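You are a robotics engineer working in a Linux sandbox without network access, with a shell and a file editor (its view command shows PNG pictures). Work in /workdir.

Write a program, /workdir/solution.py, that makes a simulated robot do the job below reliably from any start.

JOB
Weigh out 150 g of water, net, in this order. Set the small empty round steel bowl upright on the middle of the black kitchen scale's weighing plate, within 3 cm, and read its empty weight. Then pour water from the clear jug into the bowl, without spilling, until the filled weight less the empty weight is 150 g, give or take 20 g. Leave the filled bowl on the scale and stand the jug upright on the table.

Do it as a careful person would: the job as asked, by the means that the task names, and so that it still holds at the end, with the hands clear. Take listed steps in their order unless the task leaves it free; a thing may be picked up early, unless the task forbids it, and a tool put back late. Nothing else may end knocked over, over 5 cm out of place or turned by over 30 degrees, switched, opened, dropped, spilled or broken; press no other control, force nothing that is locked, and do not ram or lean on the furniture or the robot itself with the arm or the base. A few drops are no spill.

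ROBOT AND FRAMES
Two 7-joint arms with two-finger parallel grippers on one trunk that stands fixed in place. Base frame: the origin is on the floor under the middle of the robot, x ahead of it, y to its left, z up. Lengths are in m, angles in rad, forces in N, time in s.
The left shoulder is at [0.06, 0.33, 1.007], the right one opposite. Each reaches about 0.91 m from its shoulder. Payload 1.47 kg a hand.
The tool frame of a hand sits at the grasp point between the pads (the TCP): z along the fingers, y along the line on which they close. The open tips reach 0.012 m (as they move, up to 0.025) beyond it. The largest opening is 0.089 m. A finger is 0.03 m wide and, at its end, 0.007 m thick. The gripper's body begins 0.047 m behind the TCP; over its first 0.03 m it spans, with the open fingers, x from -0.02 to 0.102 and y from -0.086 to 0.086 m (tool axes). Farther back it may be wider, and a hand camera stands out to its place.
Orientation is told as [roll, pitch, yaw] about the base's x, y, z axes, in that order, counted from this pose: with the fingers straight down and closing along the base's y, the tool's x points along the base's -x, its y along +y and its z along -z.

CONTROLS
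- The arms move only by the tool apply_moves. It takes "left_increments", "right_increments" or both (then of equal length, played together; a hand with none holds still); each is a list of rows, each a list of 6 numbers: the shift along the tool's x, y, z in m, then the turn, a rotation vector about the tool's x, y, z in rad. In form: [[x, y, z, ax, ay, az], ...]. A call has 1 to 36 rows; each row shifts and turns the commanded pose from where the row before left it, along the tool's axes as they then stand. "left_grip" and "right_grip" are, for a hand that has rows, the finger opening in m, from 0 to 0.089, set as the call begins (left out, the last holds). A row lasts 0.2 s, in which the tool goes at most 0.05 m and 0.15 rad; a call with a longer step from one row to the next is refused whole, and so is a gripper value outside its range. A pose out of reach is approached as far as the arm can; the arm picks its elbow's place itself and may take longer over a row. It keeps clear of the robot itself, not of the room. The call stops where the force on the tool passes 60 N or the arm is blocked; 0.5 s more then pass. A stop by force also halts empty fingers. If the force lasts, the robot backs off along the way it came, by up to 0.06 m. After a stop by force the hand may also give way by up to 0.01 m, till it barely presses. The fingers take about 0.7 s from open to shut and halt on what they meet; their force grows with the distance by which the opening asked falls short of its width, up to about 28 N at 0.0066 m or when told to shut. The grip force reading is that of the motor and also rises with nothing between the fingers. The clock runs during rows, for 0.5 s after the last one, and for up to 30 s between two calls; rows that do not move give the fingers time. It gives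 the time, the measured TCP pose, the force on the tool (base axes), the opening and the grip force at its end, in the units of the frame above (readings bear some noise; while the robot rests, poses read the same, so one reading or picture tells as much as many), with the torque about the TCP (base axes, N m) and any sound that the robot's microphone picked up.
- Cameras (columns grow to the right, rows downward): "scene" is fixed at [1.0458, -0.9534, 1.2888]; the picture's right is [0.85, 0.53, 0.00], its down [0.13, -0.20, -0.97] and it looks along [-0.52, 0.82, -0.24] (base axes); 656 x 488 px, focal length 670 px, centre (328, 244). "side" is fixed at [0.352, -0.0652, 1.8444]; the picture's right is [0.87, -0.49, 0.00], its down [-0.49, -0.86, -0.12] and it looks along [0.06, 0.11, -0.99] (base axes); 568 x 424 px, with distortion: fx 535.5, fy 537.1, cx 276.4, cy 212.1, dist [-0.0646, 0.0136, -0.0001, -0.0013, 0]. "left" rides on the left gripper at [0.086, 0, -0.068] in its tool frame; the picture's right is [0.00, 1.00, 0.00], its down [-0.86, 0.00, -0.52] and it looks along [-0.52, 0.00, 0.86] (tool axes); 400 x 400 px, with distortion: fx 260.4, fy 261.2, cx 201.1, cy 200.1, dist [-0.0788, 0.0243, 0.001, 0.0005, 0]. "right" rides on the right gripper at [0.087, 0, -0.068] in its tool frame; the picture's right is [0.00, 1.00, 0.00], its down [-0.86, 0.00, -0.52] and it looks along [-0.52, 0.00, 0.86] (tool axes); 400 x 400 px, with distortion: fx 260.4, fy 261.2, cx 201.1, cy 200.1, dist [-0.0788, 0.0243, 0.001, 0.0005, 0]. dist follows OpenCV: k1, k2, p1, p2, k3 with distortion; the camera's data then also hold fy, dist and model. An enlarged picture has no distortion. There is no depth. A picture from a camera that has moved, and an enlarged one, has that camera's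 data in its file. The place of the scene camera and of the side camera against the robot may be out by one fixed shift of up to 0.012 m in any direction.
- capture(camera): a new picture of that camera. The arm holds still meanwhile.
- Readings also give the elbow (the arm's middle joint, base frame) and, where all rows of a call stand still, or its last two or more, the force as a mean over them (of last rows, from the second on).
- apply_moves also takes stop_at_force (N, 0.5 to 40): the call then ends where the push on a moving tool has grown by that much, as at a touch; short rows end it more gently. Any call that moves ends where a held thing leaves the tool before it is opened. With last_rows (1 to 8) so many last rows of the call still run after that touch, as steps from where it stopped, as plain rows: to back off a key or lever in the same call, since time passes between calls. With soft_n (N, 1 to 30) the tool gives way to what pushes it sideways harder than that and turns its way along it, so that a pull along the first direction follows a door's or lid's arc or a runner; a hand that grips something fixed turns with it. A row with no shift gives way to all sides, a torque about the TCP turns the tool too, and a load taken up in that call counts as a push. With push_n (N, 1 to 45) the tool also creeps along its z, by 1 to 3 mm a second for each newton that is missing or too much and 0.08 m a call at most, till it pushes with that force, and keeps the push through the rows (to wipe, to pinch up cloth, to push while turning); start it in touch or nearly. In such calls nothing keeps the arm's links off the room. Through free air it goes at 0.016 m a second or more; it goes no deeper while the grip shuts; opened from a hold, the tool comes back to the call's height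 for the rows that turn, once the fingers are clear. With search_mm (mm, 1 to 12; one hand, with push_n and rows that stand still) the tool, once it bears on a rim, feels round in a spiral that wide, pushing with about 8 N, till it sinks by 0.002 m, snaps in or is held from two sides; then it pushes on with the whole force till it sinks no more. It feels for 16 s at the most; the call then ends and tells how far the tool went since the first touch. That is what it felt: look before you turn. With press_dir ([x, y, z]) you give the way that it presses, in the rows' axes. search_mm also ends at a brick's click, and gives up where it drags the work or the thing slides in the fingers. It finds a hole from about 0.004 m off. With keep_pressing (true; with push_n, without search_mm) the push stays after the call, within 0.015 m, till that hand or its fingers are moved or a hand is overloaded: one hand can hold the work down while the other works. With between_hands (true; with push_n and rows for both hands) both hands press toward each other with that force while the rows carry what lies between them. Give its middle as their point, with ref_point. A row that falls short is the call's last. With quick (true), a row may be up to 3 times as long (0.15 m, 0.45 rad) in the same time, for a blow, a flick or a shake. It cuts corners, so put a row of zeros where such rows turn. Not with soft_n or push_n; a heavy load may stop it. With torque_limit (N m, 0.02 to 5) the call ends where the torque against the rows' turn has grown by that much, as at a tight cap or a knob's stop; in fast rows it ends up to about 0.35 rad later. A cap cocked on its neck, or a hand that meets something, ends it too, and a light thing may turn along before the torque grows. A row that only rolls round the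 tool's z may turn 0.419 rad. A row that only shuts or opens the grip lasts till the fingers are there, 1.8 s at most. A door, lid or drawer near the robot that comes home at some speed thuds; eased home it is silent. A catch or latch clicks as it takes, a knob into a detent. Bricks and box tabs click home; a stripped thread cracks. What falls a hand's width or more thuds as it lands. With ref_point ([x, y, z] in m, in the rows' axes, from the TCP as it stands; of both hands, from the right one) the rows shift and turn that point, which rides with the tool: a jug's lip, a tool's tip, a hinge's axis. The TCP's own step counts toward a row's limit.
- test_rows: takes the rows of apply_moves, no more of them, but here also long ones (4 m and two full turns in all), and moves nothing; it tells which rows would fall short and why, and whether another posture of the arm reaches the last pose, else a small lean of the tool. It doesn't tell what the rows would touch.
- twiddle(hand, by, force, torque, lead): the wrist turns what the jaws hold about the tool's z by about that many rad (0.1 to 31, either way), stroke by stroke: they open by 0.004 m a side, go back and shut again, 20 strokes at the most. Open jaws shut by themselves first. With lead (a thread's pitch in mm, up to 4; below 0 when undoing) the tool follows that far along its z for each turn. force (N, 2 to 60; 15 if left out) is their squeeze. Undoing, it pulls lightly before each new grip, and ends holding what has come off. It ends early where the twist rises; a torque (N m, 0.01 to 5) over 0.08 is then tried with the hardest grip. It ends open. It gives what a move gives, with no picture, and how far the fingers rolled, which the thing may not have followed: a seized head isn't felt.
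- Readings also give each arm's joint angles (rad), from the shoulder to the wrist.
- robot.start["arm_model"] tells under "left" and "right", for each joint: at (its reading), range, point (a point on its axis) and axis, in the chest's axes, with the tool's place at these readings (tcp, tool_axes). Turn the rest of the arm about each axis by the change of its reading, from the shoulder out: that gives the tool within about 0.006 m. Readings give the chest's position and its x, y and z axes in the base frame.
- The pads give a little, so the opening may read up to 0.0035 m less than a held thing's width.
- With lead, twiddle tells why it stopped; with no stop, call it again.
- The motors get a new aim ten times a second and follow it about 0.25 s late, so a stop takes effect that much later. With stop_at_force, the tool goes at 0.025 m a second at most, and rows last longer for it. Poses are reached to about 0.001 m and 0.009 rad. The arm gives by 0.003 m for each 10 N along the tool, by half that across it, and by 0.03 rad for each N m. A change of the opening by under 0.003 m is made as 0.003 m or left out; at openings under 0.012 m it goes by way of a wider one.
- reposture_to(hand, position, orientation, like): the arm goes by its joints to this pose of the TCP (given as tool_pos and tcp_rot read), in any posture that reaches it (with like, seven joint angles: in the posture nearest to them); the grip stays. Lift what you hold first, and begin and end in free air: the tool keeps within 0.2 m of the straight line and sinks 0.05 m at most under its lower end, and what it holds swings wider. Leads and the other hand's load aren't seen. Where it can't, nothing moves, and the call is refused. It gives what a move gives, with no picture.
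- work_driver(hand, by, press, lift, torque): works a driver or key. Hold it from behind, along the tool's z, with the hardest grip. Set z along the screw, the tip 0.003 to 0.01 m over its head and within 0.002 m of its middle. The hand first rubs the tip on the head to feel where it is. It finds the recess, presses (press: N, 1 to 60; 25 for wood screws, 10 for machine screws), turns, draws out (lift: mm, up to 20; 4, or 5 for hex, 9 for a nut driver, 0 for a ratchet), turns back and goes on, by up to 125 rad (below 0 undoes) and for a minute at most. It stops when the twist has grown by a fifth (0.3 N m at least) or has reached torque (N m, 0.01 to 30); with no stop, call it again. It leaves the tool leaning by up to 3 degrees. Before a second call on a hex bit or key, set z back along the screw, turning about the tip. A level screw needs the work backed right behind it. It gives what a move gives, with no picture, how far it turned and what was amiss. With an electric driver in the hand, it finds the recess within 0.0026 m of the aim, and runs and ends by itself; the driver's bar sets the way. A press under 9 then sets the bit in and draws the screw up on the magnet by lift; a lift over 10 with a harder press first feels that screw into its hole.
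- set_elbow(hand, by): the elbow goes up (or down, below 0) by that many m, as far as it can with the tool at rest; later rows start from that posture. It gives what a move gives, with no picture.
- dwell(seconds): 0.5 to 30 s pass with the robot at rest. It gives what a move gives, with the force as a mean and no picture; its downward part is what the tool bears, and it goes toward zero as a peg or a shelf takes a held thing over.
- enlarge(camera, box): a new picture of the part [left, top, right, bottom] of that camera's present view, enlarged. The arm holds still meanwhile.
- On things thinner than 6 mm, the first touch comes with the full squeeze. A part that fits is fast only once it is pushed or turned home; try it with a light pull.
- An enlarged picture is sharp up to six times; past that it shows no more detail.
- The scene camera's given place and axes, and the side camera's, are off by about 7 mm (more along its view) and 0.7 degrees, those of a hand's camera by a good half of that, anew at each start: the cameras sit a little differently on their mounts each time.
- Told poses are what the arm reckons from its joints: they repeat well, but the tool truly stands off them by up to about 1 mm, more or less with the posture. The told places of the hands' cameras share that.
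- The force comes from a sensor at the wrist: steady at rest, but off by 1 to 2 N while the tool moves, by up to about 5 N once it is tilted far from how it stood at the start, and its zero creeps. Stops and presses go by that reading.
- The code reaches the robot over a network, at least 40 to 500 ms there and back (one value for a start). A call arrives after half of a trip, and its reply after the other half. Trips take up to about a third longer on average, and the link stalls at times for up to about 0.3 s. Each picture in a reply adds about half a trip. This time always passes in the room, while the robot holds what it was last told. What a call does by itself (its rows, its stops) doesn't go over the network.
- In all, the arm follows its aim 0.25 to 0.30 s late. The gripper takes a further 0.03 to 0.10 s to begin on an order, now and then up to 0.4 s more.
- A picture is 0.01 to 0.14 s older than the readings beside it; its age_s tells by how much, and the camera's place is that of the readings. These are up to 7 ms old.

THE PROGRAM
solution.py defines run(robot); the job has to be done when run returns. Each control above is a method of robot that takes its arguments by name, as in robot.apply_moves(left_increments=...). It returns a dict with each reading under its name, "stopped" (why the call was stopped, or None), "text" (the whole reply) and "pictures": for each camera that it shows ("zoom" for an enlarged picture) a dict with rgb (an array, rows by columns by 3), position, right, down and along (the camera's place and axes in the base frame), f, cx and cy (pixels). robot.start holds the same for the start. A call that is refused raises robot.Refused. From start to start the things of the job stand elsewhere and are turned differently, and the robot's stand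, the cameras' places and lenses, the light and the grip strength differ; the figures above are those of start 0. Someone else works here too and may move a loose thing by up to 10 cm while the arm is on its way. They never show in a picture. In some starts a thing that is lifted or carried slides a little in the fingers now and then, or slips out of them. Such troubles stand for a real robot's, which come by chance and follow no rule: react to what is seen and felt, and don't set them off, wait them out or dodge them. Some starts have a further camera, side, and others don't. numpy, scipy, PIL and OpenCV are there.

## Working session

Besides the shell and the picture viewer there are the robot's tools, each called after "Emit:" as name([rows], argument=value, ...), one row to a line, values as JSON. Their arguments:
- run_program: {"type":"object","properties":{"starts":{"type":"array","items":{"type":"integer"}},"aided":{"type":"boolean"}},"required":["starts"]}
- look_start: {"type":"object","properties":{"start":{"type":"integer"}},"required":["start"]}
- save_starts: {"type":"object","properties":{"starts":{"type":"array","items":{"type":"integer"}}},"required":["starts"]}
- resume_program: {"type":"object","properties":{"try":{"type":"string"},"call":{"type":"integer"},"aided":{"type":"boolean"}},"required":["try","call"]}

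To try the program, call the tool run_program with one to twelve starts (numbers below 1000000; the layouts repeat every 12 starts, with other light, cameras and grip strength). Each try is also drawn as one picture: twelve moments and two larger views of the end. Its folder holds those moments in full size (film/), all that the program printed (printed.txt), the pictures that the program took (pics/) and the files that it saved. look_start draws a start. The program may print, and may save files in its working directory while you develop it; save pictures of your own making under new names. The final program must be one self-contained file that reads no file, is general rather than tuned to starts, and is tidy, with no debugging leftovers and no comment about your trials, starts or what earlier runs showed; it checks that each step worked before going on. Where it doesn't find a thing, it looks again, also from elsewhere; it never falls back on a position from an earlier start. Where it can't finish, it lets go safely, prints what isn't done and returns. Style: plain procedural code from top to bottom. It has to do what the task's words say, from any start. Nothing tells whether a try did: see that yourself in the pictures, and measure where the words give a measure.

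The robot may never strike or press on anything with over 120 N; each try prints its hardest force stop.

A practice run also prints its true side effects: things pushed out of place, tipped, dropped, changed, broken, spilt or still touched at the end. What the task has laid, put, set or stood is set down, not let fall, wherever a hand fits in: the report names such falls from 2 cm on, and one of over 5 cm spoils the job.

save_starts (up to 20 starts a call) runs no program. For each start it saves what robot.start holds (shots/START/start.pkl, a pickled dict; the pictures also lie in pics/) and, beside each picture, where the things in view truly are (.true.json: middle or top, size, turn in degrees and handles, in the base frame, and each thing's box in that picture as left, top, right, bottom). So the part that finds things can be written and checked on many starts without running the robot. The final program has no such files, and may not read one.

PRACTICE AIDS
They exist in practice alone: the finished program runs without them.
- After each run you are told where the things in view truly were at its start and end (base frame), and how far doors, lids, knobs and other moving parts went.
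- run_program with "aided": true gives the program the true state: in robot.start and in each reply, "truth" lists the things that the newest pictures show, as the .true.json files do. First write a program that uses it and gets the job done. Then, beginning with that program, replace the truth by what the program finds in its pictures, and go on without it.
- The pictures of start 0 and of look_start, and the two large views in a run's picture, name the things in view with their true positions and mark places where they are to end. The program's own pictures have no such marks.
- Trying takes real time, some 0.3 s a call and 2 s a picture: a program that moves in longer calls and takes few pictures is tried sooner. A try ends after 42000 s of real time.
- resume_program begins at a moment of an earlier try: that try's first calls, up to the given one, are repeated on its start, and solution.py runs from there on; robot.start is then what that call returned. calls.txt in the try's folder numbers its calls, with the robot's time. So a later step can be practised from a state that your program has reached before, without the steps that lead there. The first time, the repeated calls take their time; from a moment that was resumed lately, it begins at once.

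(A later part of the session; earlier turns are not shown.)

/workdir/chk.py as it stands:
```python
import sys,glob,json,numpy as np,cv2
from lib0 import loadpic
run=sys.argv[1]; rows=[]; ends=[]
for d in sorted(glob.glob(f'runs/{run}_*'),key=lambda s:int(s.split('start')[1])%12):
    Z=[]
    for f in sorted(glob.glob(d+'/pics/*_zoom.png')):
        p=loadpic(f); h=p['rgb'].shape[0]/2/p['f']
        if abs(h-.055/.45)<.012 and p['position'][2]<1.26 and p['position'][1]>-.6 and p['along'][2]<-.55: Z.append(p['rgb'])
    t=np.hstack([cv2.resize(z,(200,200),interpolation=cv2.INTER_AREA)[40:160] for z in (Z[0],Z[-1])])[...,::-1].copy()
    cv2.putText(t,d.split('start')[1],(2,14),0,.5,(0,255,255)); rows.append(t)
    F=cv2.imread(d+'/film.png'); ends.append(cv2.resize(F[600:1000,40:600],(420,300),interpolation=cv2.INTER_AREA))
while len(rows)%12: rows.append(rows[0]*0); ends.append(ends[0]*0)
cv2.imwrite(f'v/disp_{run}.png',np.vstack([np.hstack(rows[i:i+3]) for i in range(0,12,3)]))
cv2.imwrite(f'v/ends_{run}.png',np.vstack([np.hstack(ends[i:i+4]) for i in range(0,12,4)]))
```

View /workdir/v/disp_024.png

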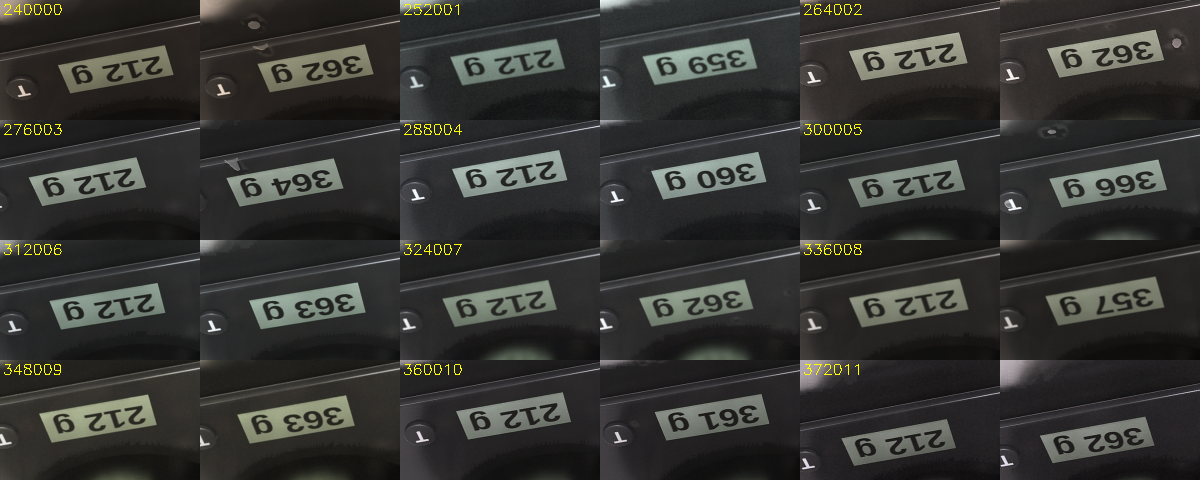

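View /workdir/v/ends_024.png

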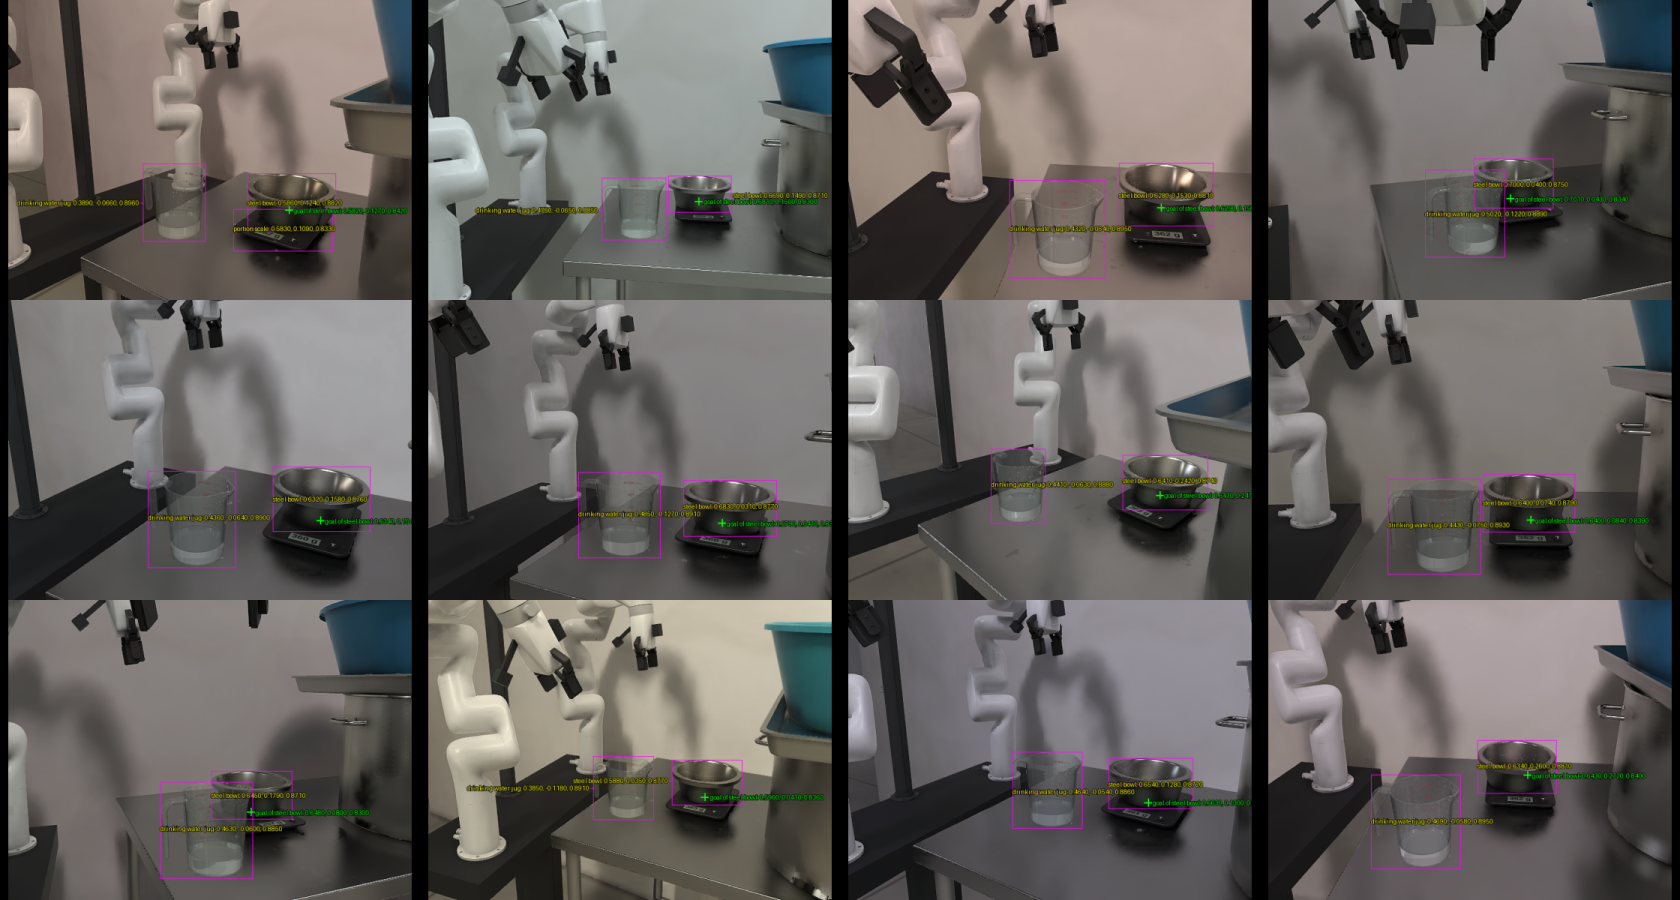

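Emit:
run_program(starts=[480012,492025,504038,516051,528064,540077,552090,564103,576116,588129,600142,612155])

```text
start 480012: the program ran to its end; ended at 276 s after 170 calls; force stops 0; side effects: none; picture: runs/025_start480012/film.png
truly, at the start (base frame, m): steel bowl middle [0.562, -0.163, 0.864], turned -88.0 degrees; portion scale pan top [0.582, 0.127, 0.842], turned 5.0 degrees; drinking water jug middle [0.375, 0.116, 0.896], turned -13.0 degrees; portion scale middle [0.583, 0.109, 0.833], turned 5.0 degrees
truly, at the end (base frame, m): steel bowl middle [0.58, 0.127, 0.882], turned -56.0 degrees; portion scale pan top [0.582, 0.127, 0.842], turned 5.0 degrees; drinking water jug middle [0.384, -0.06, 0.896], turned -175.0 degrees; portion scale middle [0.583, 0.109, 0.833], turned 5.0 degrees
truly, parts that move: portion scale tare button slides from 0 (shut) to 2 (open) mm: -0 at the start, -0 to -0 on the way, -0 at the end
The empty bowl weighs 212 g.
Done: the filled bowl weighs 362 g, 150 g net, and the jug stands on the table.

start 492025: the program ran to its end; ended at 215 s after 168 calls; force stops 0; side effects: none; picture: runs/025_start492025/film.png
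truly, at the start (base frame, m): steel bowl middle [0.637, -0.142, 0.853], turned -90.0 degrees; portion scale pan top [0.681, 0.15, 0.83], turned -3.0 degrees; drinking water jug middle [0.407, 0.041, 0.885], turned -69.0 degrees
truly, at the end (base frame, m): steel bowl middle [0.678, 0.15, 0.871], turned -87.0 degrees; portion scale pan top [0.681, 0.15, 0.83], turned -3.0 degrees; drinking water jug middle [0.486, -0.061, 0.885], turned -176.0 degrees
truly, parts that move: portion scale tare button slides from 0 (shut) to 2 (open) mm: -0 at the start, -0 to -0 on the way, -0 at the end
The empty bowl weighs 212 g.
Done: the filled bowl weighs 361 g, 149 g net, and the jug stands on the table.

start 504038: the program ran to its end; ended at 238 s after 189 calls; force stops 0; side effects: none; picture: runs/025_start504038/film.png
truly, at the start (base frame, m): steel bowl middle [0.429, -0.094, 0.863], turned -164.0 degrees; portion scale pan top [0.629, 0.156, 0.841], turned 5.0 degrees; drinking water jug middle [0.445, 0.124, 0.895], turned 99.0 degrees; portion scale middle [0.63, 0.138, 0.832], turned 5.0 degrees; portion scale tare button middle [0.693, 0.057, 0.842], slid to -0.0 (shut 0.0, open 0.002)
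truly, at the end (base frame, m): steel bowl middle [0.621, 0.153, 0.881], turned -131.0 degrees; portion scale pan top [0.629, 0.156, 0.841], turned 5.0 degrees; drinking water jug middle [0.425, -0.068, 0.895], turned -175.0 degrees
truly, parts that move: portion scale tare button slides from 0 (shut) to 2 (open) mm: -0 at the start, -0 to -0 on the way, -0 at the end
The empty bowl weighs 212 g.
Done: the filled bowl weighs 361 g, 149 g net, and the jug stands on the table.

start 516051: the program ran to its end; ended at 245 s after 166 calls; force stops 0; side effects: none; picture: runs/025_start516051/film.png
truly, at the start (base frame, m): steel bowl middle [0.581, -0.273, 0.857], turned -166.0 degrees; portion scale pan top [0.701, 0.043, 0.834], turned -6.0 degrees; drinking water jug middle [0.476, 0.057, 0.889], turned 34.0 degrees
truly, at the end (base frame, m): steel bowl middle [0.704, 0.038, 0.875], turned -168.0 degrees; portion scale pan top [0.701, 0.043, 0.834], turned -6.0 degrees; drinking water jug middle [0.506, -0.121, 0.889], turned -175.0 degrees
truly, parts that move: portion scale tare button slides from 0 (shut) to 2 (open) mm: -0 at the start, -0 to -0 on the way, -0 at the end
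The empty bowl weighs 212 g.
Done: the filled bowl weighs 362 g, 150 g net, and the jug stands on the table.

start 528064: the program ran to its end; ended at 222 s after 167 calls; force stops 0; side effects: none; picture: runs/025_start528064/film.png
truly, at the start (base frame, m): steel bowl middle [0.463, -0.089, 0.858], turned -96.0 degrees; portion scale pan top [0.634, 0.154, 0.836], turned -2.0 degrees; drinking water jug middle [0.395, 0.211, 0.89], turned 170.0 degrees; portion scale middle [0.633, 0.136, 0.827], turned -2.0 degrees
truly, at the end (base frame, m): steel bowl middle [0.634, 0.156, 0.876], turned -88.0 degrees; portion scale pan top [0.634, 0.154, 0.836], turned -2.0 degrees; drinking water jug middle [0.437, -0.063, 0.89], turned -176.0 degrees
truly, parts that move: portion scale tare button slides from 0 (shut) to 2 (open) mm: -0 at the start, -0 to -0 on the way, -0 at the end
The empty bowl weighs 212 g.
Done: the filled bowl weighs 363 g, 151 g net, and the jug stands on the table.

start 540077: the program ran to its end; ended at 223 s after 162 calls; force stops 0; side effects: none; picture: runs/025_start540077/film.png
truly, at the start (base frame, m): steel bowl middle [0.541, -0.253, 0.859], turned 85.0 degrees; portion scale pan top [0.679, 0.041, 0.837], turned -3.0 degrees; drinking water jug middle [0.469, -0.031, 0.891], turned -134.0 degrees
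truly, at the end (base frame, m): steel bowl middle [0.674, 0.039, 0.877], turned 115.0 degrees; portion scale pan top [0.679, 0.041, 0.837], turned -3.0 degrees; drinking water jug middle [0.48, -0.123, 0.891], turned -174.0 degrees
truly, parts that move: portion scale tare button slides from 0 (shut) to 2 (open) mm: -0 at the start, -0 to -0 on the way, -0 at the end
The empty bowl weighs 212 g.
Done: the filled bowl weighs 360 g, 148 g net, and the jug stands on the table.

start 552090: the program ran to its end; ended at 235 s after 166 calls; force stops 0; side effects: none; picture: runs/025_start552090/film.png
truly, at the start (base frame, m): steel bowl middle [0.561, -0.165, 0.856], turned -122.0 degrees; portion scale pan top [0.641, 0.247, 0.834], turned 5.0 degrees; drinking water jug middle [0.422, 0.285, 0.888], turned 3.0 degrees
truly, at the end (base frame, m): steel bowl middle [0.632, 0.24, 0.874], turned -94.0 degrees; portion scale pan top [0.641, 0.247, 0.834], turned 5.0 degrees; drinking water jug middle [0.433, -0.068, 0.888], turned -171.0 degrees
truly, parts that move: portion scale tare button slides from 0 (shut) to 2 (open) mm: -0 at the start, -0 to -0 on the way, -0 at the end
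The empty bowl weighs 212 g.
Done: the filled bowl weighs 360 g, 148 g net, and the jug stands on the table.

start 564103: the program ran to its end; ended at 282 s after 166 calls; force stops 0; side effects: none; picture: runs/025_start564103/film.png
truly, at the start (base frame, m): steel bowl middle [0.624, -0.151, 0.861], turned -1.0 degrees; portion scale pan top [0.64, 0.084, 0.839], turned -4.0 degrees; drinking water jug middle [0.41, 0.205, 0.893], turned -9.0 degrees; portion scale middle [0.639, 0.066, 0.83], turned -4.0 degrees
truly, at the end (base frame, m): steel bowl middle [0.636, 0.083, 0.879], turned -2.0 degrees; portion scale pan top [0.64, 0.084, 0.839], turned -4.0 degrees; drinking water jug middle [0.439, -0.072, 0.893], turned 180.0 degrees
truly, parts that move: portion scale tare button slides from 0 (shut) to 2 (open) mm: -0 at the start, -0 to -0 on the way, -0 at the end
The empty bowl weighs 212 g.
Done: the filled bowl weighs 364 g, 152 g net, and the jug stands on the table.

start 576116: the program ran to its end; ended at 243 s after 165 calls; force stops 0; side effects: none; picture: runs/025_start576116/film.png
truly, at the start (base frame, m): steel bowl middle [0.522, -0.128, 0.853], turned -17.0 degrees; portion scale pan top [0.648, 0.18, 0.83], turned 5.0 degrees; drinking water jug middle [0.478, 0.139, 0.885], turned -82.0 degrees
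truly, at the end (base frame, m): steel bowl middle [0.651, 0.178, 0.871], turned 45.0 degrees; portion scale pan top [0.648, 0.18, 0.83], turned 5.0 degrees; drinking water jug middle [0.47, -0.063, 0.885], turned -173.0 degrees
truly, parts that move: portion scale tare button slides from 0 (shut) to 2 (open) mm: -0 at the start, -0 to -0 on the way, -0 at the end
The empty bowl weighs 212 g.
Done: the filled bowl weighs 360 g, 148 g net, and the jug stands on the table.

start 588129: the program ran to its end; ended at 251 s after 165 calls; force stops 0; side effects: none; picture: runs/025_start588129/film.png
truly, at the start (base frame, m): steel bowl middle [0.411, -0.21, 0.859], turned 111.0 degrees; portion scale pan top [0.59, 0.041, 0.836], turned -5.0 degrees; drinking water jug middle [0.372, 0.039, 0.891], turned -14.0 degrees; portion scale middle [0.588, 0.024, 0.827], turned -5.0 degrees
truly, at the end (base frame, m): steel bowl middle [0.596, 0.035, 0.877], turned 109.0 degrees; portion scale pan top [0.59, 0.041, 0.836], turned -5.0 degrees; drinking water jug middle [0.394, -0.122, 0.891], turned -175.0 degrees
truly, parts that move: portion scale tare button slides from 0 (shut) to 2 (open) mm: -0 at the start, -0 to -0 on the way, -0 at the end
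The empty bowl weighs 212 g.
Done: the filled bowl weighs 363 g, 151 g net, and the jug stands on the table.

start 600142: the program ran to its end; ended at 229 s after 164 calls; force stops 0; side effects: none; picture: runs/025_start600142/film.png
truly, at the start (base frame, m): steel bowl middle [0.526, -0.224, 0.854], turned -162.0 degrees; portion scale pan top [0.663, 0.13, 0.831], turned -4.0 degrees; drinking water jug middle [0.396, 0.218, 0.886], turned 170.0 degrees
truly, at the end (base frame, m): steel bowl middle [0.653, 0.13, 0.872], turned -158.0 degrees; portion scale pan top [0.663, 0.13, 0.831], turned -4.0 degrees; drinking water jug middle [0.456, -0.061, 0.886], turned -178.0 degrees
truly, parts that move: portion scale tare button slides from 0 (shut) to 2 (open) mm: -0 at the start, -0 to -0 on the way, -0 at the end
The empty bowl weighs 212 g.
Done: the filled bowl weighs 358 g, 146 g net, and the jug stands on the table.

start 612155: the program ran to its end; ended at 260 s after 189 calls; force stops 0; side effects: none; picture: runs/025_start612155/film.png
truly, at the start (base frame, m): steel bowl middle [0.649, -0.062, 0.863], turned -119.0 degrees; portion scale pan top [0.643, 0.272, 0.84], turned 6.0 degrees; drinking water jug middle [0.475, 0.151, 0.895], turned 101.0 degrees
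truly, at the end (base frame, m): steel bowl middle [0.645, 0.265, 0.881], turned -55.0 degrees; portion scale pan top [0.643, 0.272, 0.84], turned 6.0 degrees; drinking water jug middle [0.47, -0.06, 0.895], turned -176.0 degrees
truly, parts that move: portion scale tare button slides from 0 (shut) to 2 (open) mm: -0 at the start, -0 to -0 on the way, -0 at the end
The empty bowl weighs 212 g.
Done: the filled bowl weighs 359 g, 147 g net, and the jug stands on the table.
```

```bash
cd /workdir && python3 chk.py 025 && cmp solution.py solution_024.py && cmp solution.py runs/025_start612155/solution.py && cmp solution.py runs/024_start240000/solution.py && echo same file && wc -l solution.py; grep -nE 'open\(|pickle|truth|LOG|imread|imwrite|np\.(load|save)' solution.py; grep -niE '#.*\b(trial|run|start [0-9]|tried)\b' solution.py; grep -n 'print(' solution.py
```

```text
same file
843 solution.py
827:        print(f"The empty bowl weighs {empty} g.")
838:        print(f"Done: the filled bowl weighs {empty + net} g, {net} g net, and the jug stands on the table.")
840:        print(f"Stopped: {trouble}.  Not done: {'; '.join(to_do)}.")
```

View /workdir/v/disp_025.png

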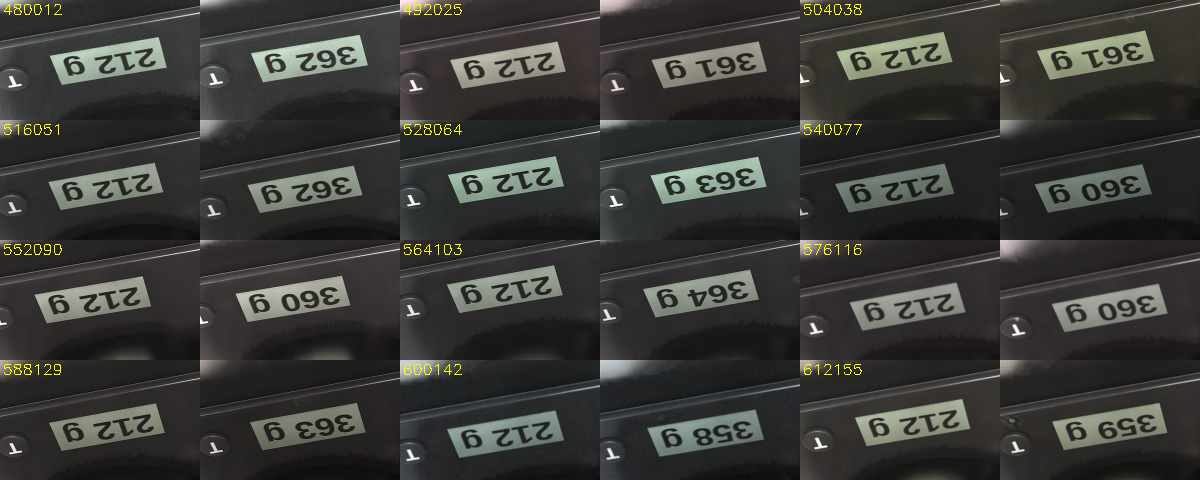

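View /workdir/v/ends_025.png

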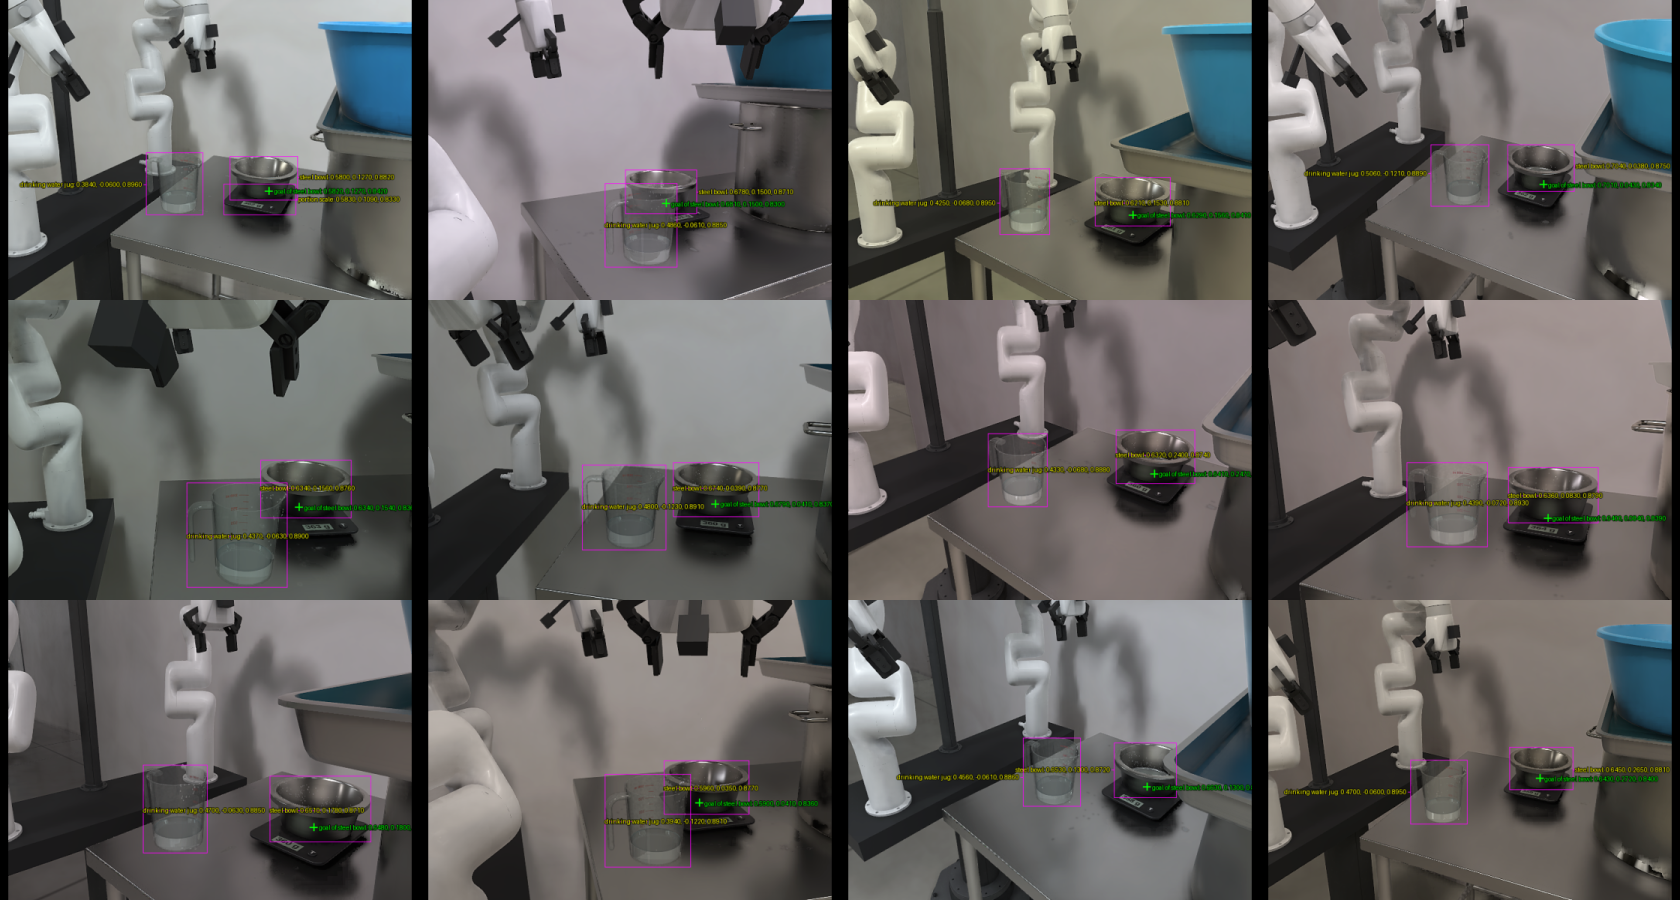

